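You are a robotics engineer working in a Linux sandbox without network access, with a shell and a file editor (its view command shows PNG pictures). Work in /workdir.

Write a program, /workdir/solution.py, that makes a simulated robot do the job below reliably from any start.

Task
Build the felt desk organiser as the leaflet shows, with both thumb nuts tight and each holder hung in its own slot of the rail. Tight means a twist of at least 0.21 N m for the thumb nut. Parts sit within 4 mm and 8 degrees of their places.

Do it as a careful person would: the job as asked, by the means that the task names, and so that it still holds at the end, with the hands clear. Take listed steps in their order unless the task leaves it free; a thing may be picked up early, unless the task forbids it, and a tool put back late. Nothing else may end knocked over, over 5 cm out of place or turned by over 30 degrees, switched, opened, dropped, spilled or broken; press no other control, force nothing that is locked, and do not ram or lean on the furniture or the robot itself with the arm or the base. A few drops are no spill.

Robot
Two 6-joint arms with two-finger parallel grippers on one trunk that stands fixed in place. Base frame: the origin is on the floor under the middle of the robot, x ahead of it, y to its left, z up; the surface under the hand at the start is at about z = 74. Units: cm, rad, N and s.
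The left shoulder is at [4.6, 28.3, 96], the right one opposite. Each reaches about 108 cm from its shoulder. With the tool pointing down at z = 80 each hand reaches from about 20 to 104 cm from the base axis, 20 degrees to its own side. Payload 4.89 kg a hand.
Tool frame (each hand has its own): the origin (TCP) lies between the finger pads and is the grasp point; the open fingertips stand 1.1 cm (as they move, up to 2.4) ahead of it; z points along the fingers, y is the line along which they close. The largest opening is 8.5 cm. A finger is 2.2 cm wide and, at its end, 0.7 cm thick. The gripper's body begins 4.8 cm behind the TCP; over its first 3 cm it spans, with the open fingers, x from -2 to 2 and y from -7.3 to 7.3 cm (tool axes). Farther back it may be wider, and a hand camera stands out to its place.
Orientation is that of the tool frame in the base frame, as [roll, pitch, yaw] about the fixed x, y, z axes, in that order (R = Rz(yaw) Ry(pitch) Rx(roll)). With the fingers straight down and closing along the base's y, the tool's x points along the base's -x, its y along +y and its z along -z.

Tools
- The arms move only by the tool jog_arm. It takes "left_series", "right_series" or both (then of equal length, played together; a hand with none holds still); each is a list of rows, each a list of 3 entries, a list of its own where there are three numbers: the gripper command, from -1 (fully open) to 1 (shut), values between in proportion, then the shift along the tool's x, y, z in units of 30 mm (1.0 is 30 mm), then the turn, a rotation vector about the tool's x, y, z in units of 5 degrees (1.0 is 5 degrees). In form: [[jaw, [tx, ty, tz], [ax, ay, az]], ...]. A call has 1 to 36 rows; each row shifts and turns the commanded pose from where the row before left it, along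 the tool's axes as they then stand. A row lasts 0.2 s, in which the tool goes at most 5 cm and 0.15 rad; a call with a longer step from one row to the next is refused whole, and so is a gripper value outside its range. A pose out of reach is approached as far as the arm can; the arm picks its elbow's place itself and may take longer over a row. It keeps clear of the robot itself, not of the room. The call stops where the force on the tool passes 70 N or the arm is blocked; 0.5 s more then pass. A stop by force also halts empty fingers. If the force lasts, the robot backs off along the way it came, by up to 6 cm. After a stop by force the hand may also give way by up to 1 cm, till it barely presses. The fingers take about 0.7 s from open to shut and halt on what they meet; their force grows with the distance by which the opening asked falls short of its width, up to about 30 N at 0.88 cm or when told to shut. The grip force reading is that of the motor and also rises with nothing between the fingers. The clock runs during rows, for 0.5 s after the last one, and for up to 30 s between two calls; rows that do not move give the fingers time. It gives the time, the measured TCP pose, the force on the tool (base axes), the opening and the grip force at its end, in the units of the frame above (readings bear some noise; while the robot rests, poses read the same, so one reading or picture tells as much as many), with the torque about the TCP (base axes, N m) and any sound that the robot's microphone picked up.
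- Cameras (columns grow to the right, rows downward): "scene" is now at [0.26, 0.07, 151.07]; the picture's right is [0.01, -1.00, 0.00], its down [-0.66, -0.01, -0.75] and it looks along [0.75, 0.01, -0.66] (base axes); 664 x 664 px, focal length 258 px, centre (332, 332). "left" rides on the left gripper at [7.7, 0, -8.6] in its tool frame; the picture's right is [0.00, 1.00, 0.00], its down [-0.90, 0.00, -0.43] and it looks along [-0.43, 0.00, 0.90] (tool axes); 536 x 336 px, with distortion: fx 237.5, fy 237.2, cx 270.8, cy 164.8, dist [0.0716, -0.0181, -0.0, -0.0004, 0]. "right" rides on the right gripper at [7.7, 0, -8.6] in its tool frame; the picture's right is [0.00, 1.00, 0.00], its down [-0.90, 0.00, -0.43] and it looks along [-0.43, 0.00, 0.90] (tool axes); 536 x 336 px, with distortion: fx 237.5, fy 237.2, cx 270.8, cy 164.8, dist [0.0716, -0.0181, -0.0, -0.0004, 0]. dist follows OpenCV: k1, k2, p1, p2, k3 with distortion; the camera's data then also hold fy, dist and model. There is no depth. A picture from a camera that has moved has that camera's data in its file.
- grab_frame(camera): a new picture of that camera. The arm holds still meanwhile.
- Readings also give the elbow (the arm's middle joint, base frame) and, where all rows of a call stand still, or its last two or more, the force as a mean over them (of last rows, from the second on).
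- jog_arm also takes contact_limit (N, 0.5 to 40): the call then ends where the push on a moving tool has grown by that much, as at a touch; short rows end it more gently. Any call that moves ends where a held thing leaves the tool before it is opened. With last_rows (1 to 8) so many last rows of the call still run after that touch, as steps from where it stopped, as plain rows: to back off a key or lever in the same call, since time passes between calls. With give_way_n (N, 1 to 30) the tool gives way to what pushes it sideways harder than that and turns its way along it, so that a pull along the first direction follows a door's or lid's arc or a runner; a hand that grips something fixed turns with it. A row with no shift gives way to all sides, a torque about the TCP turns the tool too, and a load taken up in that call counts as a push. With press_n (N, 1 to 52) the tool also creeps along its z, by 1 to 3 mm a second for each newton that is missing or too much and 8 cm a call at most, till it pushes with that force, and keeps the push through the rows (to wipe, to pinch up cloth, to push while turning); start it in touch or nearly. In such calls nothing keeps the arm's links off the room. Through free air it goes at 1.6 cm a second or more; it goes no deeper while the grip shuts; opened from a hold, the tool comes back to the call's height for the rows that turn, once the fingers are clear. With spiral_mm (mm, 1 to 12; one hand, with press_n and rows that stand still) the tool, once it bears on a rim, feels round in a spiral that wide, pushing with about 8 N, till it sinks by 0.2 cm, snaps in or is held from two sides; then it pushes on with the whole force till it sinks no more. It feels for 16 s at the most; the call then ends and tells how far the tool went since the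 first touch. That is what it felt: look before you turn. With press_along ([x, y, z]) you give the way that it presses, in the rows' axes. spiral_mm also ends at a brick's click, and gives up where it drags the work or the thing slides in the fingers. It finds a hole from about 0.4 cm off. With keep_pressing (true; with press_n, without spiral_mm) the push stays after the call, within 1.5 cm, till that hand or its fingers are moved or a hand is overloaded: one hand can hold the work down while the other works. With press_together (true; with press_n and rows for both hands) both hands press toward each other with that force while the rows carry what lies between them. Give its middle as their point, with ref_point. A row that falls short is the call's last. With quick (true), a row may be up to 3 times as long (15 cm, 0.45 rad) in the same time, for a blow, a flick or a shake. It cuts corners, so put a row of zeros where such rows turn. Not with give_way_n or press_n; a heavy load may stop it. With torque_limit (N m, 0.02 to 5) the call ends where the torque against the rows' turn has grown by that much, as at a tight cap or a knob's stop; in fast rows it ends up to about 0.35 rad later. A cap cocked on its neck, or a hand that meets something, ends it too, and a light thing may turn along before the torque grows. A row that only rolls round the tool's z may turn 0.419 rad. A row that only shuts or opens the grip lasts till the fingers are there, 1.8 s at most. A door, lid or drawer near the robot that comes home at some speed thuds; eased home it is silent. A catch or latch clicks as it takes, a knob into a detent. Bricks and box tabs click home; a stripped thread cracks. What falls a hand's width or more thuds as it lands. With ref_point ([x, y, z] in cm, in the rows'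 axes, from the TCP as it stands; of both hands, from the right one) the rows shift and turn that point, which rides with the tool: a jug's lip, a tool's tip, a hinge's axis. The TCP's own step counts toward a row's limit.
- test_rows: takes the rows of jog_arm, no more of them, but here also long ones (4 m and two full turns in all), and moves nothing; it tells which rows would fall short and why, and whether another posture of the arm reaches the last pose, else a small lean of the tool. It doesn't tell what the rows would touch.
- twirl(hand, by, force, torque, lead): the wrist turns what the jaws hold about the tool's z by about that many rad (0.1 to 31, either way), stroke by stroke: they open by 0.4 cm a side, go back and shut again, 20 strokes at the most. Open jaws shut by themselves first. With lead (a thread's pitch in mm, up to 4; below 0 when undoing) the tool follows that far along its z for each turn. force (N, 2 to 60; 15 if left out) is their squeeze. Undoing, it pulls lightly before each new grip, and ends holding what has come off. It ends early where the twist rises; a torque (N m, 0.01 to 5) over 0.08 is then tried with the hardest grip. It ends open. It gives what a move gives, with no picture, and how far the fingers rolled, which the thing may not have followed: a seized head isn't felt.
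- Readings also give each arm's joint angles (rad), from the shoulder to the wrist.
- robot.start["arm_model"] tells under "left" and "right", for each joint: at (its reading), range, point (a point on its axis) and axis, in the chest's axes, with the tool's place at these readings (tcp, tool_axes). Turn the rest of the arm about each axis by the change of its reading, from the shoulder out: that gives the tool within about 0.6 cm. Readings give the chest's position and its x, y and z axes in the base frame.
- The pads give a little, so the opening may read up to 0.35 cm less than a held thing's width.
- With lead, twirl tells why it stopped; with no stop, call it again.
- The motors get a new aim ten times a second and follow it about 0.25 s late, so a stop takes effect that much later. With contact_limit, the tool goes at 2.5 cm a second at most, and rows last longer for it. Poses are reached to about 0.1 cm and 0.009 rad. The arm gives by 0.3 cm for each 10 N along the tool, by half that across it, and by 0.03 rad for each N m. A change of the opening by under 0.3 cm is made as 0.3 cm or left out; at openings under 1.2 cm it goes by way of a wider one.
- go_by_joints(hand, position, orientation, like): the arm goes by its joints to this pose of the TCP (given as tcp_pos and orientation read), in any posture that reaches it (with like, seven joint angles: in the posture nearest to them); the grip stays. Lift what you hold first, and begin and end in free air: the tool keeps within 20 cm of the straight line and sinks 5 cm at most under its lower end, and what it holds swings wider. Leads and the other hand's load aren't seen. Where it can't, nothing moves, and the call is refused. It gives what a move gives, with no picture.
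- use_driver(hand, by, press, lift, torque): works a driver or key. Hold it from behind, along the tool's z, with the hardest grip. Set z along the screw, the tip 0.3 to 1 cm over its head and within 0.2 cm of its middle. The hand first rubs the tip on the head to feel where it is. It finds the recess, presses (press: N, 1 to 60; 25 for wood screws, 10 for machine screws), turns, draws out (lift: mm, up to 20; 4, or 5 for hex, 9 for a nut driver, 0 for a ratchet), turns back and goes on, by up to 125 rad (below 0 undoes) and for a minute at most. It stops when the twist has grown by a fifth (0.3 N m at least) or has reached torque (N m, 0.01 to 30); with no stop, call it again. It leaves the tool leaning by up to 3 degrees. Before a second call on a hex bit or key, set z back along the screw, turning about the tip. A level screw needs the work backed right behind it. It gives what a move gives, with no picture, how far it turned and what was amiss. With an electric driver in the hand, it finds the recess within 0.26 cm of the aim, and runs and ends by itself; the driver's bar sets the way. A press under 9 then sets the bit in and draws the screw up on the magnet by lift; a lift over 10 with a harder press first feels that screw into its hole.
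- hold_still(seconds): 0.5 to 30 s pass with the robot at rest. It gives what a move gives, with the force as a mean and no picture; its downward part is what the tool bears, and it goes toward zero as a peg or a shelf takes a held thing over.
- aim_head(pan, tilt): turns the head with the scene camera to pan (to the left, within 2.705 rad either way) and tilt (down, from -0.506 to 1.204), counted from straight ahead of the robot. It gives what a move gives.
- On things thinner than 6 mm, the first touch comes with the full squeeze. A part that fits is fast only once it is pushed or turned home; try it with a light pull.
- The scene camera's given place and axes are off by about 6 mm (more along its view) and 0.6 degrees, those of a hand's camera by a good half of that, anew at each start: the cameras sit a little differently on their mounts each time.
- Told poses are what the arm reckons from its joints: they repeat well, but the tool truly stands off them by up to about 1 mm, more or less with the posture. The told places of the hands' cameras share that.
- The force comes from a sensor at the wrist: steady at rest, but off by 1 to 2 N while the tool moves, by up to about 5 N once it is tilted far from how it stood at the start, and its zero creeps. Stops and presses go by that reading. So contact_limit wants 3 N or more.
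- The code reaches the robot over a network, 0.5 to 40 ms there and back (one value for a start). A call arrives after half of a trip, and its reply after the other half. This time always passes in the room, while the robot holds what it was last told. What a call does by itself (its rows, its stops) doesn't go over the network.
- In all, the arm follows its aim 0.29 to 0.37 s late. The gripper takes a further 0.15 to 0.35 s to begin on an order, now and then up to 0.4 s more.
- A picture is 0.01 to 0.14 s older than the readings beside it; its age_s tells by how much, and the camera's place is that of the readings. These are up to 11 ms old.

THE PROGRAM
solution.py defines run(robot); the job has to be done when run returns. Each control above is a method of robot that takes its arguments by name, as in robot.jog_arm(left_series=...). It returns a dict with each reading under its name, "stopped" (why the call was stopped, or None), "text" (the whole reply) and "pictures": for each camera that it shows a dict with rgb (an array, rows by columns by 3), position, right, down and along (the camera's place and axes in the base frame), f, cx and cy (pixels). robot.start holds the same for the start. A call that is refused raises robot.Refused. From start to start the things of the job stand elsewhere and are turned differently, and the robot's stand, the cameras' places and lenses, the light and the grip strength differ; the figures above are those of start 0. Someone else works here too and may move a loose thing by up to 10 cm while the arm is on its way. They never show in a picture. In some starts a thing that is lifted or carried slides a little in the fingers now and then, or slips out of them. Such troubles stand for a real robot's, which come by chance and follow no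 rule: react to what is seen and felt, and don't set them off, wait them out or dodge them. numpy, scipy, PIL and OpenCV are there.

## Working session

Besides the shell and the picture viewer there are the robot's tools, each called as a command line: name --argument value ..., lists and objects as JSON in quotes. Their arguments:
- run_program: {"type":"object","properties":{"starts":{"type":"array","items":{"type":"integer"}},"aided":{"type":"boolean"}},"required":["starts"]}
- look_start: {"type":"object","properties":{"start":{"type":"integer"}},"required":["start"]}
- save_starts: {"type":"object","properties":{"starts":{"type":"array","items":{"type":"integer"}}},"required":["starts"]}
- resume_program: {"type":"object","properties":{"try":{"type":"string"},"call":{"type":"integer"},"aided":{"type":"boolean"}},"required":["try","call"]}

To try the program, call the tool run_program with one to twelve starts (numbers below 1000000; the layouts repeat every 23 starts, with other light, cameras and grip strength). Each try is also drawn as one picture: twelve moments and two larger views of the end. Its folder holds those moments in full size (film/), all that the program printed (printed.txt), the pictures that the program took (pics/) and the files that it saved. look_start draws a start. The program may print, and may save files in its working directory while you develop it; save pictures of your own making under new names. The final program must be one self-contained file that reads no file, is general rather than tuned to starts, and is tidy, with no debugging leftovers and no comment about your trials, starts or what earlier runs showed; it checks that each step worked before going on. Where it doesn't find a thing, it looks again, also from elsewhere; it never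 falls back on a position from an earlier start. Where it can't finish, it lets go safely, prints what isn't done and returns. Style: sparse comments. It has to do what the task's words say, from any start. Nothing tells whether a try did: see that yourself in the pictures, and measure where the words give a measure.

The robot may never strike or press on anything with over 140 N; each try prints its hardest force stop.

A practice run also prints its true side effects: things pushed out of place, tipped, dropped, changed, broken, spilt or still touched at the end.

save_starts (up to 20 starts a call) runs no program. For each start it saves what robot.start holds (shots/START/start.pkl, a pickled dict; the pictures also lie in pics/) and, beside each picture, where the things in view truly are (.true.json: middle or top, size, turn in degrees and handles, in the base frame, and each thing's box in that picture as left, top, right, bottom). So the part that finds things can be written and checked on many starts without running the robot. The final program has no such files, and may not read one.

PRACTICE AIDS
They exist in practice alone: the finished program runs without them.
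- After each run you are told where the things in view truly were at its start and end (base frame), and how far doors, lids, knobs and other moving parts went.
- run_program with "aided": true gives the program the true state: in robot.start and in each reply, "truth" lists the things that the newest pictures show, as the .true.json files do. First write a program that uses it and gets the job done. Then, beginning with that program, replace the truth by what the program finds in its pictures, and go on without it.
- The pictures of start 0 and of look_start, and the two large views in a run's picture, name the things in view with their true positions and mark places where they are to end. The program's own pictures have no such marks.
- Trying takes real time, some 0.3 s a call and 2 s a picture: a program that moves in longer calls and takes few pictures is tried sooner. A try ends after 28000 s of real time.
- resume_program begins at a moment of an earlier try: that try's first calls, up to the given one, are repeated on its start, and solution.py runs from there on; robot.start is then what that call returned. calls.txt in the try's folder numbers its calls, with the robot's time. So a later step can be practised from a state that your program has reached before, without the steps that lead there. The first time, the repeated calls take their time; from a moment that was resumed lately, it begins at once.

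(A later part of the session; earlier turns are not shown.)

```bash
cd /workdir; cat dev/src/f_handling.py
```

```text
# Handling

NEVER, BACK, SPARE = np.inf, 5.0, 0.8
MEETING = np.array([66.0, 0.0, 100.0])
LEANS = pose(R=about(X, np.array([0, -9, 9])))


def strain(arm, tools):
    stretch, roll, ok = arm.posture(tools)
    cost = 2.5 * (1 + tools[..., 2, 2]) + 1.5 * ramp(stretch, REACH - 3, REACH) + ramp(abs(roll), 2.5, 2.97)
    for T in arm.shunned:
        cost += 4 * (norm(tools[..., :3, 3] - T[:3, 3], axis=-1) < 11) * ramp(dot(tools[..., :3, :3], T[:3, :3]).sum(-1), 2.6, 3)
    return np.where(ok & (tools[..., 2, 2] < 0.3), cost, NEVER)


def effort(arm, grasps, way, obstacles, cost=0.0, lean=LEANS[0]):
    """For each grasp, how awkward it is to take the part along a way and to reach or leave it at the way's end."""
    tools = way[:, None] @ grasps.T @ lean
    tools = np.concatenate([tools, tools[-1:] @ pose(-BACK * Z)])
    cost = cost + strain(arm, tools).max(0)
    which = np.flatnonzero(cost < NEVER)
    if len(which):
        low = grasps.hands(which, SPARE).at(tools[-2, which]).lowest() < TABLE + 0.1
        cost[which[low]], which = NEVER, which[~low]
    if len(which):
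        hands = grasps.hands(which, SPARE).at(tools[:, which])
        gap = np.minimum(hands.gap(obstacles, 1.0), arm.links(tools[:, which]).gap(obstacles + TOP, 2.0) - 1).min(0)
        cost[which] += np.where(gap > -0.3, 2.5 * ramp(gap, 1.0, 0.1) ** 2 + 24 * ramp(gap, 0.15, -0.3), NEVER)
    return cost


def lowered(T, height=3.0):
    return pose(np.outer((height, 0), Z)) @ T


def fetching(arms, part, obstacles):
    """The effort to pick a part up, by lean, arm and grasp. A small part lines itself up with a leaning hand."""
    leans = zip((0, 8, 8), LEANS[:3 if part.shape.radius < 7 else 1])
    return np.array([[effort(arm, part.shape.grasps, lowered(part.T), obstacles, fee, lean) for arm in arms]
                     for fee, lean in leans])


class Plan:
    """Finds how to get a part to one of some goals: at once, by setting it down, or from hand to hand."""

    def __init__(self, bench, part, ways, allowed=None, keep_out=None):
        self.bench, self.part, self.arms, self.ways = bench, part, bench.arms, ways
        self.obstacles, grasps, holder = bench.others(part), part.shape.grasps, bench.holder(part)
        if holder:
            grasps = Grasps([(grasps.T, grasps.width, grasps.poor), (inv(holder.hold)[None], [holder.span], [0.0])])
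            self.start = np.full((2, len(grasps.T)), NEVER)
            self.start[self.arms.index(holder), -1] = 0
        else:
            efforts = fetching(self.arms, part, self.obstacles)
            self.start, self.leans = efforts.min(0), dict(zip(self.arms, efforts.argmin(0)))
        self.grasps, self.keep_out = grasps, keep_out
        barred = np.where(allowed(grasps.T), 0, NEVER) if allowed else 0
        self.ends = np.array([[effort(arm, grasps, way, keep_out or self.obstacles, barred) for way in ways]
                              or [np.zeros(len(grasps.T))] for arm in self.arms])
        self.holding = np.tile(grasps.poor, (2, 1))
        if holder:
            self.holding[self.arms.index(bench.other(holder)), -1] = NEVER
        self.cost, self.step = self.best_step(must_rest=keep_out is not None)

    def best_step(self, must_rest):
        """The cost of the best plan and its first step: arm, grasp, what to do, and where."""
        finish = self.ends.min(1) + self.holding
        total = self.start + finish
        a, g = np.unravel_index(total.argmin(), total.shape)
        best = NEVER if must_rest else total[a, g], (self.arms[a], g, "mount", self.ends[a, :, g].argmin())
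        if best[0] < 8.5 or self.start.min() == NEVER:
            return best
        best = min(best, self.by_table(finish, must_rest), key=lambda option: option[0])
        if best[0] > 14 and not must_rest:
            best = min(best, self.by_hand(finish), key=lambda option: option[0])
        return best

    def detour(self, spots):
        """The hazard of carrying the part to each spot and from there to its goal."""
        stops = [self.part.centre(), spots + 3 * Z] + [place(way[0], self.part.shape.middle) for way in self.ways[:1]]
        paths = [np.linspace(a, b, 9, axis=1) for a, b in zip(stops, stops[1:])]
        return sum(self.bench.hazard(self.part, path) for path in paths)

    def resting_places(self):
        shape, bench = self.part.shape, self.bench
        spots = np.c_[np.mgrid[63:92:1.5, -50:46:1.5].reshape(2, -1).T, np.full(20 * 64, TABLE)]
        crowd = self.obstacles + self.keep_out if self.keep_out else self.obstacles
        space = Solids.boxes([(0, 0, 0, 0, 0, 12)]).at(pose(spots)).gap(crowd, 9.0)
        space = np.minimum(space, bench.room(spots))
        worth = space - 0.4 * self.detour(spots) - 30 * ramp(space, min(shape.radius, 3) + 1.5, 2)
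        left, right = (arm.posture(pose(spots + 5 * Z, DOWN))[0] < REACH - 3 for arm in self.arms)
        places, turns = [], about(Z, np.arange(0, 360, 30 if shape.radius < 10 else 15))
        for zone in (left & right, left, right) * 2 + (left & right,):
            spot = spots[np.where(zone, worth, -NEVER).argmax()]
            worth[norm(spots - spot, axis=1) < 8] = -NEVER
            places.append(pose(spot, turns)[:, None] @ shape.stands)
        kinds = np.tile(np.arange(len(shape.stands)), sum(map(len, places)))
        places = np.concatenate(places).reshape(-1, 4, 4)
        ok = (shape.solids.at(places).gap(crowd) > 1.5) & (bench.room(carry(places, shape.corners)).min(1) > 1.5)
        return places[ok], kinds[ok]

    def by_table(self, finish, must_rest):
        places, kinds = self.resting_places()
        if not len(places):
            return NEVER, None
        grasps, shape = self.grasps, self.part.shape
        above = grasps.hands(slice(None), SPARE).at(shape.stands[:, None] @ grasps.T).lowest() > 0.1
        j, g = np.nonzero(above[kinds])
        at = np.full((2, len(places), len(grasps.T)), NEVER, np.float32)
        at[:, j, g] = [strain(arm, places[j] @ grasps.T[g]) for arm in self.arms]
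        fee = 3 + 0.3 * (place(places, shape.weight_at)[:, 2] - TABLE) + 0.1 * self.detour(places[:, :3, 3])
        crowd = self.obstacles + self.keep_out if must_rest else self.obstacles
        checked = set()
        while len(checked) < 500:
            stages, onward = [], finish
            for _ in range(3):
                later = fee + (at + onward[:, None]).min((0, 2))
                stages.append((onward, later))
                onward = np.minimum(finish, self.holding + (at + later[:, None]).min(1))
            via = at + later[:, None]
            total = self.start + self.holding + via.min(1)
            a, g = np.unravel_index(total.argmin(), total.shape)
            if total[a, g] == NEVER:
                break
            chain = [via[a, :, g].argmin()]
            for (onward, _), (_, later) in zip(stages[::-1], stages[-2::-1]):
                b, h = np.unravel_index((at[:, chain[-1]] + onward).argmin(), onward.shape)
                if onward[b, h] < finish[b, h]:
                    chain.append((at[b, :, h] + later).argmin())
            if checked.issuperset(chain):
                return total[a, g], (self.arms[a], g, "set down", places[chain[0]])
            for j in set(chain) - checked:
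                at[:, j] = [effort(arm, grasps, lowered(places[j]), crowd) for arm in self.arms]
                checked.add(j)
        return NEVER, None

    def by_hand(self, finish):
        grasps, shape, best = self.grasps, self.part.shape, (NEVER, None)
        R = Rotation.random(500, random_state=RNG).as_matrix()
        meetings = pose(MEETING - R @ shape.middle, R)
        for a, (giver, taker) in enumerate((self.arms, self.arms[::-1])):
            before, after = self.start[a] + self.holding[a], finish[1 - a]
            gs, hs = (i[cost[i] < NEVER] for cost in (before, after)
                      for i in [np.argsort(cost + RNG.uniform(0, 1.5, len(cost)))[:70]])
            if not len(gs) or not len(hs):
                continue
            hands = grasps.hands(hs, SPARE).at(grasps.T[hs] @ pose(np.outer((0, -2.5, -BACK), Z))[:, None])
            gaps = np.array([hands.gap(hand_solids(grasps.width[g], SPARE).at(grasps.T[g]), 1.0).min(0) for g in gs])
            pairs = before[gs, None] + after[hs] + np.where(gaps > 0.2, 2.5 * ramp(gaps, 1.0, 0.2), NEVER)
            give, take = meetings[:, None] @ grasps.T[gs], meetings[:, None] @ grasps.T[hs]
            total = 4 + pairs + 0.5 * (strain(giver, give)[:, :, None] + strain(taker, take)[:, None])
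            for index in np.argsort(total, axis=None)[:3000:6]:
                m, g, h = np.unravel_index(index, total.shape)
                if total[m, g, h] >= best[0]:
                    break
                busy = giver.links(give[m, g]) + hand_solids(grasps.width[gs[g]]).at(give[m, g])
                tools = take[m, h] @ pose(np.outer((0, -10), Z))
                reaching = taker.links(tools) + hand_solids(8.5)[-3:].at(tools)
                room = self.obstacles + TOP
                if strain(taker, tools).max() < NEVER and min(reaching.gap(busy + room).min(), busy.gap(room)) > 2:
                    best = total[m, g, h], (giver, gs[g], "hand over", (meetings[m], hs[h]))
        return best


class Handler(Lookout):
    """Takes, sets down and hands over parts."""

    def settle(self, arm, goal, within, point=(0, 0, 0)):
        """Creeps on till a point in the tool's frame is where the goal has it."""
        for _ in range(3):
            distance, angle = apart(arm.T, goal, point)
            if distance < within and angle < 6 * within:
                return
            stopped = self.glide(arm, goal, 0.6, contact_limit=8)
            if stopped:
                raise Trouble(f"the {arm.name} hand met something: {stopped}")

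    def take(self, arm, part, grasp, width):
        giver = self.holder(part)
        self.make_room(arm)
        obstacles, around = self.obstacles(arm), self.others(part) + self.other(arm).solids(loaded=False)
        tools = part.T @ grasp @ pose(np.outer((10, 8, 6.5, BACK), -Z))
        gaps = (arm.links(tools) + hand_solids(width, SPARE).at(tools)).gap(obstacles)
        self.travel(arm, tools[np.argmax(arm.posture(tools)[2] * np.minimum(gaps, 1.0))])
        way = straight(arm.T, part.T @ grasp)
        hands = {spare: hand_solids(width + spare).at(way) for spare in (3, 2, 1.4, SPARE)}
        gaps = {spare: min(h.gap(around).min(), h.lowest().min() - TABLE + 0.45, 0.5) for spare, h in hands.items()}
        self.jaws(arm, width + max(gaps, key=gaps.get))
        self.inspect(arm, part)
        self.glide(arm, part.T @ grasp @ pose(-min(BACK, apart(arm.T, part.T @ grasp)[0]) * Z))
        stopped = self.glide(arm, part.T @ grasp, 0.6, contact_limit=6)
        before = part.T
        if stopped or not self.refit(part, [self.shoot(arm)]) or apart(before, part.T, part.shape.middle)[0] > 0.7:
            self.miss(arm, part, "was not where the fingers came down")
        self.settle(arm, part.T @ grasp, 0.12)
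        arm.free_load = arm.load
        self.jaws(arm, width - 0.85)
        if not width - 0.45 < arm.width < width + 0.25:
            self.jaws(arm, width + SPARE)
            self.miss(arm, part, "was not gripped as planned")
        if giver:
            self.let_go(giver)
        arm.grip(part, grasp, width)

    def miss(self, arm, part, how):
        arm.shunned.append(arm.T)
        self.back_off(arm)
        raise Trouble(f"the {part.name} {how}") if self.holder(part) else Lost(part, how)

    def inspect(self, arm, part):
        """Checks from just above the part that it is there and is not lying some other way round."""
        shot = self.shoot(arm)
        if not self.refit(part, [shot]) and not self.holder(part):
            raise Lost(part, "is not where it was")
        if part.shots:
            shots, others = best_shots(part, part.shots, 4) + [shot, shot], self.others(part)
            doubt = doubt_of(part)
            value, T = polish(part.shape, [part.T], shots, others, doubt is FREE)
            if is_new(part.shape, T, [part.T], 1.5, 20) and value > best_fit(part.shape, [part.T], shots, others)[0][0]:
                part.T, part.shots = T, part.shots + [shot]
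                raise Trouble(f"the {part.name} lies another way round")

    def back_off(self, arm):
        goal = arm.T @ pose(-BACK * Z)
        self.glide(arm, goal if arm.posture(goal)[2] else arm.pulled_in(goal), 1.0)

    def let_go(self, arm):
        arm.release()
        self.jaws(arm, arm.span + SPARE)
        self.back_off(arm)

    def lift(self, arm):
        """Draws the held part clear of its surroundings, straight up if that is free."""
        obstacles, heights = self.obstacles(arm), np.arange(0, 24, 0.5)
        aside = about(Z, np.arange(0, 360, 30)) @ X
        best = None
        for way in [Z, -arm.T[:3, 2], *unit(aside + Z), *unit(aside + 0.2 * Z)]:
            path = pose(np.outer(heights, way)) @ arm.T
            gaps = np.where(arm.posture(path)[2], arm.solids(path).gap(obstacles), -NEVER)
            end = np.argmax((gaps > 1.2) | (np.roll(gaps, -1) == -NEVER))
            if end == 0 and gaps[0] > 1.2:
                return
            worth = min(gaps[:end + 1].min() - min(gaps[0], 0) + 0.3, 0) + min(gaps[end] - 0.3, 0)
            if best is None or worth > best[0]:
                best = worth, path[end]
        self.draw_out(arm, best[1])

    def draw_out(self, arm, goal):
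        """Pulls gently at the held part; one that sticks is put back and let go, lest it take something along."""
        start, part = arm.T, arm.part
        if self.glide(arm, goal, 0.6, contact_limit=9):
            self.glide(arm, start, 0.6, contact_limit=12)
            self.let_go(arm)
            arm.shunned.append(start)
            raise Lost(part, "did not come free")

    def set_down(self, arm, T):
        part = arm.part
        self.travel(arm, pose(2 * Z) @ T @ inv(arm.hold))
        self.refit(part, [self.shoot(arm)])
        self.glide(arm, pose(0.6 * Z) @ T @ inv(arm.hold), 0.6, contact_limit=4)
        self.glide(arm, pose(-0.3 * Z) @ T @ inv(arm.hold), 0.12, contact_limit=4)
        part.T = at_height(part.shape, levelled(part.shape, part.T)[0], 0)
        self.let_go(arm)

    def put_aside(self, arm):
        """Sets the held part down anywhere, to be looked for afresh."""
        part = arm.part
        self.advance(Plan(self, part, [], keep_out=NOTHING))
        part.lost = True

    def advance(self, plan):
        """Does the plan's first step, short of mounting; returns the arm if the part is now ready for that."""
        if plan.cost == NEVER:
            raise NoWay(f"no way to handle the {plan.part.name}")
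        (arm, g, action, where), part, grasps = plan.step, plan.part, plan.grasps
        if not arm.part:
            self.take(arm, part, grasps.T[g] @ LEANS[plan.leans[arm][g]], grasps.width[g])
            arm.hold = inv(grasps.T[g])
        if action == "mount":
            return arm
        self.lift(arm)
        if action == "set down":
            self.set_down(arm, where)
        else:
            self.withdraw(self.other(arm))
            self.travel(arm, where[0] @ inv(arm.hold))
            self.take(self.other(arm), part, grasps.T[where[1]], grasps.width[where[1]])
        return None
```

```bash
cd /workdir; cat dev/src/d_motion.py dev/src/e_looking.py
```

```text
# Moving

CAMERA = pose((7.69, 0, -8.62), np.array([[0, 1, 0], [-0.9028, 0, -0.4301], [-0.4301, 0, 0.9028]]).T)
TOP = Solids.boxes([(40, 140, -150, 150, TABLE - 10, TABLE)])
LINKS = np.array([[0, 0, 6, 4.2], [0, 0, 6, 4.2], [0, 0, 7, 4.4], [0, 0, 19.6, 5.2]])
REACH = 80.6
RISES = (0, 3, 6, 10, 15, 21, 28)
BULGES = [(0, 0, 0), (-10, 0, 0), (-20, 0, 0), (-12, 14, 0), (-12, -14, 0), (-32, 0, 0), (6, 0, 0)]


class Trouble(Exception):
    """A step did not work; it may be tried again."""


class NoWay(Trouble):
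    """There is no clear path or no grasp."""


class Lost(Trouble):
    """A part is not where it was believed to be."""

    def __init__(self, part, how):
        super().__init__(f"the {part.name} {how}")
        part.lost = True


class Arm:
    def __init__(self, name):
        self.name, self.side = name, 1 if name == "left" else -1
        self.shoulder = np.array([6.0, 42.0 * self.side, 96.0])
        self.home = pose((50, 42 * self.side, 110), DOWN)
        self.camera, self.width, self.asked = Camera(), 8.5, 8.5
        self.T = self.aim = self.load = self.free_load = self.part = self.hold = self.span = None
        self.shunned = []

    def joints(self, T):
        """The arm's plane (radial, normal), the middle wrist axis, and the wrist's root from the shoulder."""
        wrist = T[..., :3, 3] - 24.22 * T[..., :3, 2] - self.shoulder
        span = np.maximum(np.hypot(wrist[..., 0], wrist[..., 1]), 13.4)
        heading = np.arctan2(wrist[..., 1], wrist[..., 0]) + self.side * np.arcsin(13.36 / span)
        radial = np.stack([np.cos(heading), np.sin(heading), 0 * heading], -1)
        normal = np.cross(Z, radial)
        axis = np.cross(T[..., :3, 2], normal)
        return radial, normal, axis, wrist - 9.98 * unit(axis)

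    def posture(self, T):
        """How far the arm is stretched, the roll of its last joint, and whether it can take the pose."""
        radial, normal, axis, root = self.joints(T)
        stretch = np.hypot(dot(root, radial), root[..., 2])
        roll = np.arctan2(dot(T[..., :3, 1], axis), -dot(T[..., :3, 0], axis))
        lean = self.side * dot(T[..., :3, 2], normal)
        ok = (stretch < REACH) & (dot(root, radial) > 15) & (abs(roll) < 2.97) & (lean < 0.8) & (lean > -0.94)
        return stretch, roll, ok

    def links(self, T):
        radial, normal, axis, root = self.joints(T)
        axis, out = unit(axis), dot(root, radial)
        stretch = np.clip(np.hypot(out, root[..., 2]), 5, 81.6)
        rise = np.arctan2(root[..., 2], out) + np.arccos((42.5 ** 2 + stretch ** 2 - 39.2 ** 2) / (85 * stretch))
        elbow = 42.5 * (np.cos(rise)[..., None] * radial + np.sin(rise)[..., None] * Z) - 0.7 * self.side * normal
        end = root + 12.66 * self.side * normal
        parts = [(T[..., :3, 3] - 20 * T[..., :3, 2] - self.shoulder, T[..., :3, 2], axis),
                 (root + 4 * axis, axis, normal), (root + 7 * self.side * normal, normal, axis),
                 ((end + elbow) / 2, unit(end - elbow), normal)]
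        return Solids(np.stack([pose(self.shoulder + p, np.stack([x, np.cross(z, x), z], -1))
                                for p, z, x in parts], -3), LINKS)

    def solids(self, T=None, loaded=True):
        T = self.T if T is None else T
        solids = self.links(T) + hand_solids(self.width).at(T)
        return solids + self.part.shape.solids.at(T @ self.hold) if self.part and loaded else solids

    def grip(self, part, grasp, width):
        self.part, self.hold, self.span, part.shots = part, inv(grasp), width, []
        if width < 1:
            part.form = SQUEEZED.get(part.name, part.shape)

    def release(self):
        part, self.part = self.part, None
        if part:
            part.form = part.shape
        return part

    def is_home(self):
        return apart(self.T, self.home)[0] < 3

    def can_follow(self, path):
        _, roll, ok = self.posture(path)
        return ok[1:].all() and abs(np.diff(roll)).max() < 1

    def swing(self, A, B, long_way, bulge):
        """A path from A to B that turns about the vertical and keeps within reach."""
        x, y, z, w = Rotation.from_matrix(B[:3, :3] @ A[:3, :3].T).as_quat()
        yaw = (2 * np.arctan2(z, w) + np.pi) % (2 * np.pi) - np.pi
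        yaw -= long_way * np.sign(yaw) * 2 * np.pi
        lean = rotvec(rot(-yaw * Z) @ B[:3, :3] @ A[:3, :3].T)
        t = np.linspace(0, 1, 4 + int((apart(A, B)[0] + 2 * norm(bulge)) / 1.6 + 12 * (abs(yaw) + norm(lean))))[:, None]
        path = pose(A[:3, 3] * (1 - t) + B[:3, 3] * t + np.sin(np.pi * t) * bulge,
                    rot(t * yaw * Z) @ rot(t * lean) @ A[:3, :3])
        path[1:-1] = self.pulled_in(path[1:-1], max(REACH - 1.5, *self.posture(np.array([A, B]))[0]))
        return path

    def pulled_in(self, T, limit=REACH - 0.7):
        for _ in range(3):
            T = pose(-self.joints(T)[0] * np.maximum(self.posture(T)[0] - limit, 0)[..., None]) @ T
        return T

    def options(self, goal, hazard):
        """Shapes of a path as (margin, rise, fall, long way round, bulge): short ones that carry safely come first."""
        plain = np.array([(*heights, *bulge) for *heights, bulge in product(RISES, RISES, (0, 1), BULGES)])
        odd = np.c_[RNG.choice(RISES[:6], (1200, 2), p=(0.3, 0.25, 0.15, 0.1, 0.1, 0.1)), RNG.random(1200) < 0.2,
                    RNG.normal((0, 0, 2), (11, 12, 5), (1200, 3))]
        shapes = np.vstack([plain, odd])
        rise, fall, bulge = shapes[:, :1, None] * Z, shapes[:, 1:2, None] * Z, shapes[:, None, 3:]
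        cost = shapes[:, :3] @ (1, 1, 25) + 1.2 * norm(shapes[:, 3:], axis=1)
        if self.part:
            a, b = place(np.array([self.T, goal]) @ self.hold, self.part.shape.middle)
            t = np.linspace(0, 1, 16)[:, None]
            across = (a + rise) * (1 - t) + (b + fall) * t + np.sin(np.pi * t) * bulge
            cost += 15 * hazard(self.part, np.concatenate([a + rise * t[::3], across, b + fall * t[::-3]], 1))
        else:
            cost[len(plain):] += 200
        for i in np.argsort(np.r_[cost, cost + 90]):
            *heights, x, y, z = shapes[i % len(shapes)]
            yield 1.8 if i < len(shapes) else 0.8, *heights, np.array([x, y, z])

    def routes(self, goal, obstacles, hazard):
        """Clear paths to the goal as their legs: up, across and down."""
        start_gap, goal_gap = self.solids(np.array([self.T, goal])).gap(obstacles)
        known = {}

        def upright(T, rise, gap):
            if (id(T), rise) not in known:
                path = straight(T, self.pulled_in(pose(rise * Z) @ T) if rise else T)
                clear = self.can_follow(path) and self.solids(path).gap(obstacles).min() > min(gap - 0.12, 0.8)
                known[id(T), rise] = path if clear or not rise else None
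            return known[id(T), rise]

        for margin, first, last, long_way, bulge in self.options(goal, hazard):
            up, down = upright(self.T, first, start_gap), upright(goal, last, goal_gap)
            if up is None or down is None:
                continue
            path = self.swing(up[-1], down[-1], long_way, bulge)
            steps = np.arange(len(path))
            needed = np.minimum(margin, np.minimum(start_gap - 0.05 + 0.3 * steps + first,
                                                   goal_gap - 0.05 + 0.3 * steps[::-1] + last))
            if self.can_follow(path) and all((self.solids(path[::n]).gap(obstacles) > needed[::n]).all() for n in (5, 1)):
                yield [leg for leg, wanted in ((up, first), (path, True), (down[::-1], last)) if wanted]

    def rows(self, poses):
        steps = inv(poses[:-1]) @ poses[1:]
        return [[1 - self.asked / 4.25, (T[:3, 3] / 3).tolist(), (np.degrees(rotvec(T)) / 5).tolist()] for T in steps]


def timed(start, legs, pace):
    """A pose for each row along the legs, each leg eased at both ends; pace is in cm a row."""
    poses = [start[None]]
    for leg in legs:
        leg = np.concatenate([poses[-1][-1:], leg[1:]])
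        distance, angle = apart(leg[:-1], leg[1:])
        done = np.r_[0, np.cumsum(np.maximum(distance / pace, angle / min(7.5, 2.5 * pace)) + 1e-6)]
        t = np.linspace(0, 1, int(1.4 * done[-1]) + 2)[1:]
        at = np.interp((t - 0.4 * np.sin(2 * np.pi * t) / (2 * np.pi)) * done[-1], done, np.arange(len(leg)))
        i = np.minimum(at.astype(int), len(leg) - 2)
        poses.append(between(leg[i], leg[i + 1], at - i))
    return np.concatenate(poses)


class Workbench:
    """The robot and what it believes about the things on the table."""

    def __init__(self, robot):
        self.robot = robot
        self.left, self.right = self.arms = Arm("left"), Arm("right")
        self.parts = {name: Thing(name, shape) for name, shape in SHAPES.items()}
        self.base = self.parts["base"]
        self.fixtures, self.table, self.bare, self.misses = [], None, None, 0
        self.read(robot.start, True)

    def other(self, arm):
        return self.right if arm is self.left else self.left

    def free_arms(self):
        return [arm for arm in self.arms if not arm.part]

    def things(self, *but):
        """Everything with a known pose; what is mounted counts as part of the base."""
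        return [t for t in self.fixtures + list(self.parts.values())
                if not t.lost and t not in but and t not in self.base.mounted]

    def holder(self, part):
        return next((arm for arm in self.arms if arm.part is part), None)

    def obstacles(self, arm, *but):
        return TOP + solids_of(self.things(arm.part, *but)) + self.other(arm).solids(loaded=False)

    def room(self, points):
        """How far points are from the table's edge."""
        cells = np.clip(((points[..., :2] - CORNER[:2]) / CELL).round().astype(int), 0, CELLS[:2] - 1)
        return self.bare[cells[..., 0], cells[..., 1]]

    def hazard(self, part, paths):
        """The length of each path, weighted by how easily the part would leave the table if it fell there."""
        room = np.minimum(self.room(paths), 100 - paths[..., 0])
        scatter = 1.5 + (0.45 if part.shape is NUT else 0.25) * np.maximum(paths[..., 2] - TABLE, 0)
        chance = 0.02 + np.exp(-room / scatter)
        return dot(norm(np.diff(paths, axis=-2), axis=-1), chance[..., 1:] + chance[..., :-1]) / 2

    def read(self, reply, anew=False):
        """Takes in a reply. After a stop the robot aims at the pose that it has."""
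        for arm in self.arms:
            R = Rotation.from_euler("xyz", reply[arm.name + "_orientation"]).as_matrix()
            arm.T, arm.width = pose(reply[arm.name + "_tcp_pos"], R), reply[arm.name + "_opening"]
            arm.load = np.r_[reply[arm.name + "_ft_force"], reply[arm.name + "_moment"]]
            if anew or reply["stopped"]:
                arm.aim = arm.T
            if arm.part:
                arm.part.T = arm.T @ arm.hold
        for arm in self.arms:
            if arm.part and arm.width < arm.asked + 0.07:
                raise Lost(arm.release(), f"slipped out of the {arm.name} hand")
        return reply

    def jog(self, paths, **limits):
        """Moves one or both arms by the steps between poses, and tells why they were stopped."""
        for i in range(0, max(map(len, paths.values())) - 1, 36):
            pieces = {arm: path[i:i + 37] for arm, path in paths.items()}
            reply = self.robot.jog_arm(**{arm.name + "_series": arm.rows(p) for arm, p in pieces.items()}, **limits)
            for arm, piece in pieces.items():
                arm.aim = arm.aim @ inv(piece[0]) @ piece[-1]
            if self.read(reply)["stopped"]:
                return reply["stopped"]
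            for arm in paths:
                distance, angle = apart(arm.aim, arm.T)
                if distance > 1.5 or angle > 5:
                    orientation = Rotation.from_matrix(arm.T[:3, :3]).as_euler("xyz")
                    self.read(self.robot.go_by_joints(hand=arm.name, position=arm.T[:3, 3].tolist(),
                                                      orientation=orientation.tolist()), True)
                    return "it fell short"
        return None

    def glide(self, arm, goal, pace=1.5, **limits):
        return self.jog({arm: timed(arm.T, [straight(arm.T, goal)], pace)}, **limits)

    def feel(self, arm):
        """The steady force and moment on the hand."""
        self.read(self.robot.hold_still(seconds=1.0))
        return arm.load

    def jaws(self, arm, width):
        arm.asked = float(np.clip(width, 0, 8.5))
        self.jog({arm: np.array([arm.T, arm.T])})

    def find_way(self, arm, goal, tries):
        """A path that is clear of the things and that the robot says it can follow, or None."""
        for legs in islice(arm.routes(goal, self.obstacles(arm), self.hazard), tries):
            path = timed(arm.aim, legs, 3.2 if arm.part else 4.4)
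            rows = arm.rows(path[np.linspace(0, len(path) - 1, min(len(path), 37)).astype(int)])
            if "fall short" not in self.robot.test_rows(**{arm.name + "_series": rows})["text"]:
                return path
        return None

    def travel(self, arm, goal, insist=True):
        distance, angle = apart(arm.T, goal)
        if distance < 0.5 and angle < 1.5:
            return
        other, path = self.other(arm), self.find_way(arm, goal, 25 if insist else 4)
        for idle in (other, arm):
            if path is None and insist and not idle.part and goal is not idle.home and not idle.is_home():
                with suppress(NoWay):
                    self.travel(idle, idle.home, goal is not arm.home)
                path = self.find_way(arm, goal, 25)
        stopped = "it has no clear way" if path is None else self.jog({arm: path})
        if stopped:
            arm.shunned += [goal] * insist
            raise NoWay(f"the {arm.name} arm did not get there: {stopped}")

    def withdraw(self, arm):
        self.travel(arm, arm.home)

    def make_room(self, arm):
        if not self.other(arm).part:
            self.withdraw(self.other(arm))


# Looking

OVERVIEW = [(62, 5, 113, 10, 10), (80, 2, 113, 0, 12), (82, 28, 112, -15, 3), (86, 30, 112, -135, 4),
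            (84, 36, 110, -85, 8), (62, 30, 113, -5, 8)]
UNSEEN = fixture_shape([(58, 135, -90, 70, TABLE, TABLE + 20)])
IN_FINGERS = np.array([0.4, 0.06, 0.4, 0.006, 0.04, 0.006])
SETTLED = np.array([0.3, 0.3, 0.001, 1e-4, 1e-4, 0.01])
PUSHED = np.array([0.6, 0.6, 0.001, 1e-4, 1e-4, 0.015])
PLAUSIBLE = 0.33


def insight(cameras, edge_sets, blockers):
    """How well each camera pose would tell where the edge sets are, relative to each other."""
    doubt = np.zeros((len(cameras), 3, 3))
    for edges in edge_sets:
        edges = edges[::1 + len(edges) // 150]
        for i, T in enumerate(cameras):
            rays = edges[:, :3] - T[:3, 3]
            x, y, z = (rays @ T[:3, :3]).T
            ok = (z > 5) & (abs(x) < z) & (y > -0.62 * z) & (y < np.where(abs(x) < 0.2 * z, 0.4, 0.1) * z)
            if ok.any():
                ok[ok] = ~blockers.hide(edges[ok, :3], T[:3, 3])
            across = np.cross(edges[ok, 3:6], unit(rays[ok]))
            distance = norm(rays[ok], axis=1).mean() if ok.any() else 99
            doubt[i] += (EYE + 12 * inv(across.T @ across + 0.01 * EYE)) * distance ** 2
    way = unit(edge_sets[0][:, :3].mean(0) - cameras[:, :3, 3])
    return inv(doubt + 3e4 * way[:, :, None] * way[:, None])


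class Lookout(Workbench):
    """Finds the things and keeps their poses up to date."""

    def shoot(self, arm):
        picture = self.robot.grab_frame(camera=arm.name)["pictures"][arm.name]
        return Shot(picture, arm.camera, hand_solids(arm.width)[:-1].at(arm.T) + self.other(arm).solids(loaded=False))

    def look_from(self, arm, T, insist=True):
        """A list with the shot from a tool pose, empty if the arm cannot get there."""
        if arm.asked < 8 and (arm.links(arm.T) + hand_solids(8.5).at(arm.T)).gap(self.obstacles(arm)) > 1:
            self.jaws(arm, 8.5)
        try:
            self.travel(arm, T, insist)
        except NoWay:
            return []
        return [self.shoot(arm)]

    def viewpoints(self, arm, target, distances, keep_out):
        """The free tool poses from which the arm's camera looks at a point."""
        heading, dip, distance, roll = np.array(list(product(range(0, 360, 15), (10, 22, 35, 50, 65, 82), distances,
                                                             (0, 180)))).T
        R = about(Z, heading) @ about(Y, dip - 64.5) @ DOWN @ CAMERA[:3, :3] @ about(Z, roll)
        tools = pose(target - R[:, :, 2] * distance[:, None], R @ about(X, -9)) @ inv(CAMERA)
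        stretch, roll, ok = arm.posture(tools)
        tools = tools[ok & (stretch < REACH - 1) & (abs(roll) < 2.7) & (tools[:, 2, 2] < -0.3)]
        return tools[(arm.links(tools) + hand_solids(8.5).at(tools)).gap(self.obstacles(arm) + keep_out) > 2.2]

    def look_around(self, arm, edge_sets, count, distances, keep_out=NOTHING, height_weight=0.6):
        """Shots by one arm from the places that together show the edge sets best."""
        tools = self.viewpoints(arm, edge_sets[0][:, :3].mean(0), distances, keep_out)
        gain = insight(tools @ CAMERA, edge_sets, solids_of(self.things()) + self.other(arm).solids(loaded=False))
        gain *= np.exp(RNG.normal(size=(len(gain), 1, 1)) * 0.3 * min(self.misses, 2))
        shots, known = [], 1e-5 * EYE
        for _ in range(count + 5):
            if len(shots) == count or not len(tools):
                break
            distance, angle = apart(tools, arm.T)
            to_come = 2e-4 * (count - len(shots) > 1) * EYE
            doubt = np.einsum("nii,i->n", inv(known + gain + to_come), (1, 1, height_weight))
            best = np.argmin(doubt * (1 + distance / 250 + angle / 500))
            shot = self.look_from(arm, tools[best], False)
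            shots, known = shots + shot, known + gain[best] * len(shot)
            distance, angle = apart(tools, tools[best])
            fresh = (distance > 7) | (angle > 90) & (not shot)
            tools, gain = tools[fresh], gain[fresh]
        return shots

    def close_ups(self, edges, count=2, distances=(19, 26)):
        """Shots of some edges by the free arm that is nearest to them, or else by the other."""
        shots = []
        for arm in sorted(self.free_arms(), key=lambda a: norm(a.shoulder - edges[:, :3].mean(0))):
            if len(shots) < count:
                self.make_room(arm)
                shots += self.look_around(arm, [edges], count - len(shots), distances)
        return shots

    def overview(self):
        shots = []
        for arm in self.free_arms():
            self.make_room(arm)
            for x, y, z, heading, tilt in OVERVIEW:
                R = about(Z, heading * arm.side) @ about(Y, -tilt) @ DOWN
                shots += self.look_from(arm, arm.pulled_in(pose((x, arm.side * (y + 4) - 4, z) - R @ CAMERA[:3, 3], R)))
        return shots

    def others(self, *but):
        return solids_of(self.things(*but))

    def calibrate(self, shots):
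        found = [part for part in self.parts.values() if not part.lost]
        doubts = [doubt_of(part) + (0, 0, 0.5 * (7 < part.shape.radius < 16), 0, 0, 0) for part in found]
        adjust(found, doubts, shots, solids_of(self.fixtures), (5, 4, 3, 2, 2), True, True)

    def survey(self):
        """Finds every part, the fixtures and the bare places of the table."""
        self.fixtures = [Thing("unseen", UNSEEN, pose())]
        shots = self.overview()
        space = Space(shots)
        self.table = space.table
        self.fixtures = [Thing("leaflet", LEAFLET, T) for T in space.leaflets()]
        plain = [p for p in self.parts.values() if p is self.base or p.shape.colour in HUES]
        for group in (plain, [p for p in self.parts.values() if p not in plain]):
            for part in group:
                value, part.T = search(part.shape, space, self.things())
                part.lost = value < 0.2
            self.calibrate(shots)
            for part in group:
                if not part.lost:
                    part.T = polish(part.shape, [part.T], shots, self.others(part))[1]
            self.calibrate(shots)
            space.project()
        for part in self.parts.values():
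            part.shots = [] if part.lost else best_shots(part, shots)
            if part.lost or merit(part, part.shots, self.others(part)) < SURE and self.confirm(part) < 0.45:
                with suppress(Lost):
                    self.locate(part, shots)
        self.note_fixtures(space)

    def note_fixtures(self, space):
        """Adds the holders that the posts and panels stand in, and whatever else is not bare table."""
        first, second, panel = (self.parts[name] for name in ("first post", "second post", "narrow panel"))
        if all(not post.lost and post.lowest() > TABLE + 1 for post in (first, second)):
            a, b = first.T[:2, 3], second.T[:2, 3]
            T = pose((*(a + b) / 2, TABLE), rot(np.arctan2(*(b - a)[::-1]) * Z))
            self.fixtures.append(Thing("peg holder", PEG_HOLDER, T))
        if not panel.lost and panel.lowest() > TABLE + 0.3:
            T = pose((*panel.centre()[:2], TABLE), rot(np.arctan2(*panel.T[1::-1, 0]) * Z))
            self.fixtures.append(Thing("slotted holder", SLOTTED_HOLDER, T))
        known = np.zeros(self.table.shape, np.uint8)
        for corners in solids_of(self.things()).corners():
            cv2.fillConvexPoly(known, cv2.convexHull(np.int32((corners[:, 1::-1] - CORNER[1::-1]) / CELL + 0.5)), 1)
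        seen = space.seen.reshape(CELLS)[..., 0] > 2
        odd = (space.ground("wood") < 0.2) & seen & ~np.bool_(cv2.dilate(known, np.ones((11, 11))))
        odd = cv2.morphologyEx(odd * cv2.erode(self.table, np.ones((7, 7))), cv2.MORPH_OPEN, np.ones((3, 3)))
        for outline in cv2.findContours(odd, cv2.RETR_EXTERNAL, cv2.CHAIN_APPROX_SIMPLE)[0]:
            middle, (a, b), angle = cv2.minAreaRect(np.float32(outline[..., ::-1] * CELL + CORNER[:2]))
            if middle[0] < 104:
                shape = fixture_shape([(-a / 2 - 0.3, a / 2 + 0.3, -b / 2 - 0.3, b / 2 + 0.3, 0, 2.5)])
                self.fixtures.append(Thing("stranger", shape, pose((*middle, TABLE), about(Z, angle))))
        self.bare = cv2.distanceTransform(np.uint8(self.table * seen), cv2.DIST_L2, 5) * CELL

    def confirm(self, part, leaning=False):
        """Looks closely at where the part is thought to be, and gives the merit of its pose."""
        shots = self.close_ups(part.edges(), 2, (19, 26) if part.shape.radius < 10 else (24, 31))
        if not shots:
            return 0.0
        part.shots = shots + part.shots
        part.move(polish(part.shape, [part.T], best_shots(part, part.shots, 4) + shots, self.others(part), leaning)[1])
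        return merit(part, shots, self.others(part))

    def locate(self, part, shots=()):
        """Looks for a part around its last place, then over the whole table."""
        shots, tried, best = list(shots), [], (0.0, part.T)
        for wide, enough in ((False, 0.45), (True, 0.42), (True, 0.37)):
            if wide:
                shots = shots[-14:] + self.overview()
            elif not shots:
                around = ring(*part.centre()[:2], TABLE + 2, 9, 40)
                shots = self.close_ups(np.vstack([around, line(around[0, :3], around[0, :3] + 3 * Z)]), 4, (32,))
            space = Space(shots, self.table)
            for leaning in (False, True):
                value, T = search(part.shape, space, self.things(part), leaning) if best[0] < SURE else (0, None)
                if value > PLAUSIBLE and is_new(part.shape, T, tried, 0.5, 8):
                    tried.append(T)
                    part.move(T)
                    part.lost, part.shots = False, best_shots(part, shots)
                    best = max(best, (self.confirm(part, leaning), part.T, part.shots), key=lambda found: found[0])
            part.lost = best[0] < enough
            if not part.lost:
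                part.move(best[1])
                part.shots = best[2]
                return
        part.searches += 1
        raise Lost(part, "was not found")

    def spread(self, part):
        """The likely errors of a part's pose: it slides between the pads that hold it, or else keeps its place."""
        arm = self.holder(part)
        if not arm:
            return np.diag(np.minimum(doubt_of(part), (0.15, 0.15, 0.06, *[0.1 / max(part.shape.radius, 5)] * 3)))
        R = arm.T[:3, :3]
        spread = block_diag(R, R)
        spread[:3, 3:] = np.cross(R.T, part.centre() - place(arm.T, 1.5 * Z)).T
        return spread * IN_FINGERS

    def follow(self, thing, spread, shots):
        """Moves the thing's pose to where the shots show it, near its last place; tells whether they do."""
        weight, seen, T = track(thing, spread, shots, self.others(thing))
        if seen < 0.45 and len(shots) > 1:
            farther = track(thing, 3 * spread, shots, self.others(thing))
            if farther[0] > weight + 3 and farther[1] > seen + 0.05:
                _, seen, T = farther
        if seen > PLAUSIBLE:
            thing.move(T)
        return seen > PLAUSIBLE

    def refit(self, part, shots, with_base=False, doubt=None):
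        """Corrects the pose of a part that is about where it is believed to be; tells whether it was seen."""
        arm, base, before = self.holder(part), self.base, self.base.T
        if with_base and not self.follow(base, np.diag(PUSHED), shots):
            raise Lost(base, "is not where it was")
        if not arm:
            part.move(base.T @ inv(before) @ part.T)
        spread = self.spread(part) if doubt is None else np.diag(doubt)
        if not self.follow(part, spread, shots):
            return False
        if with_base:
            adjust([part, base], [spread @ spread.T, SETTLED], shots, self.others(part, base), (3, 2, 1.5, 1.5),
                   shake=True, careful=True)
        if arm:
            arm.hold = inv(arm.T) @ part.T
        return True
```

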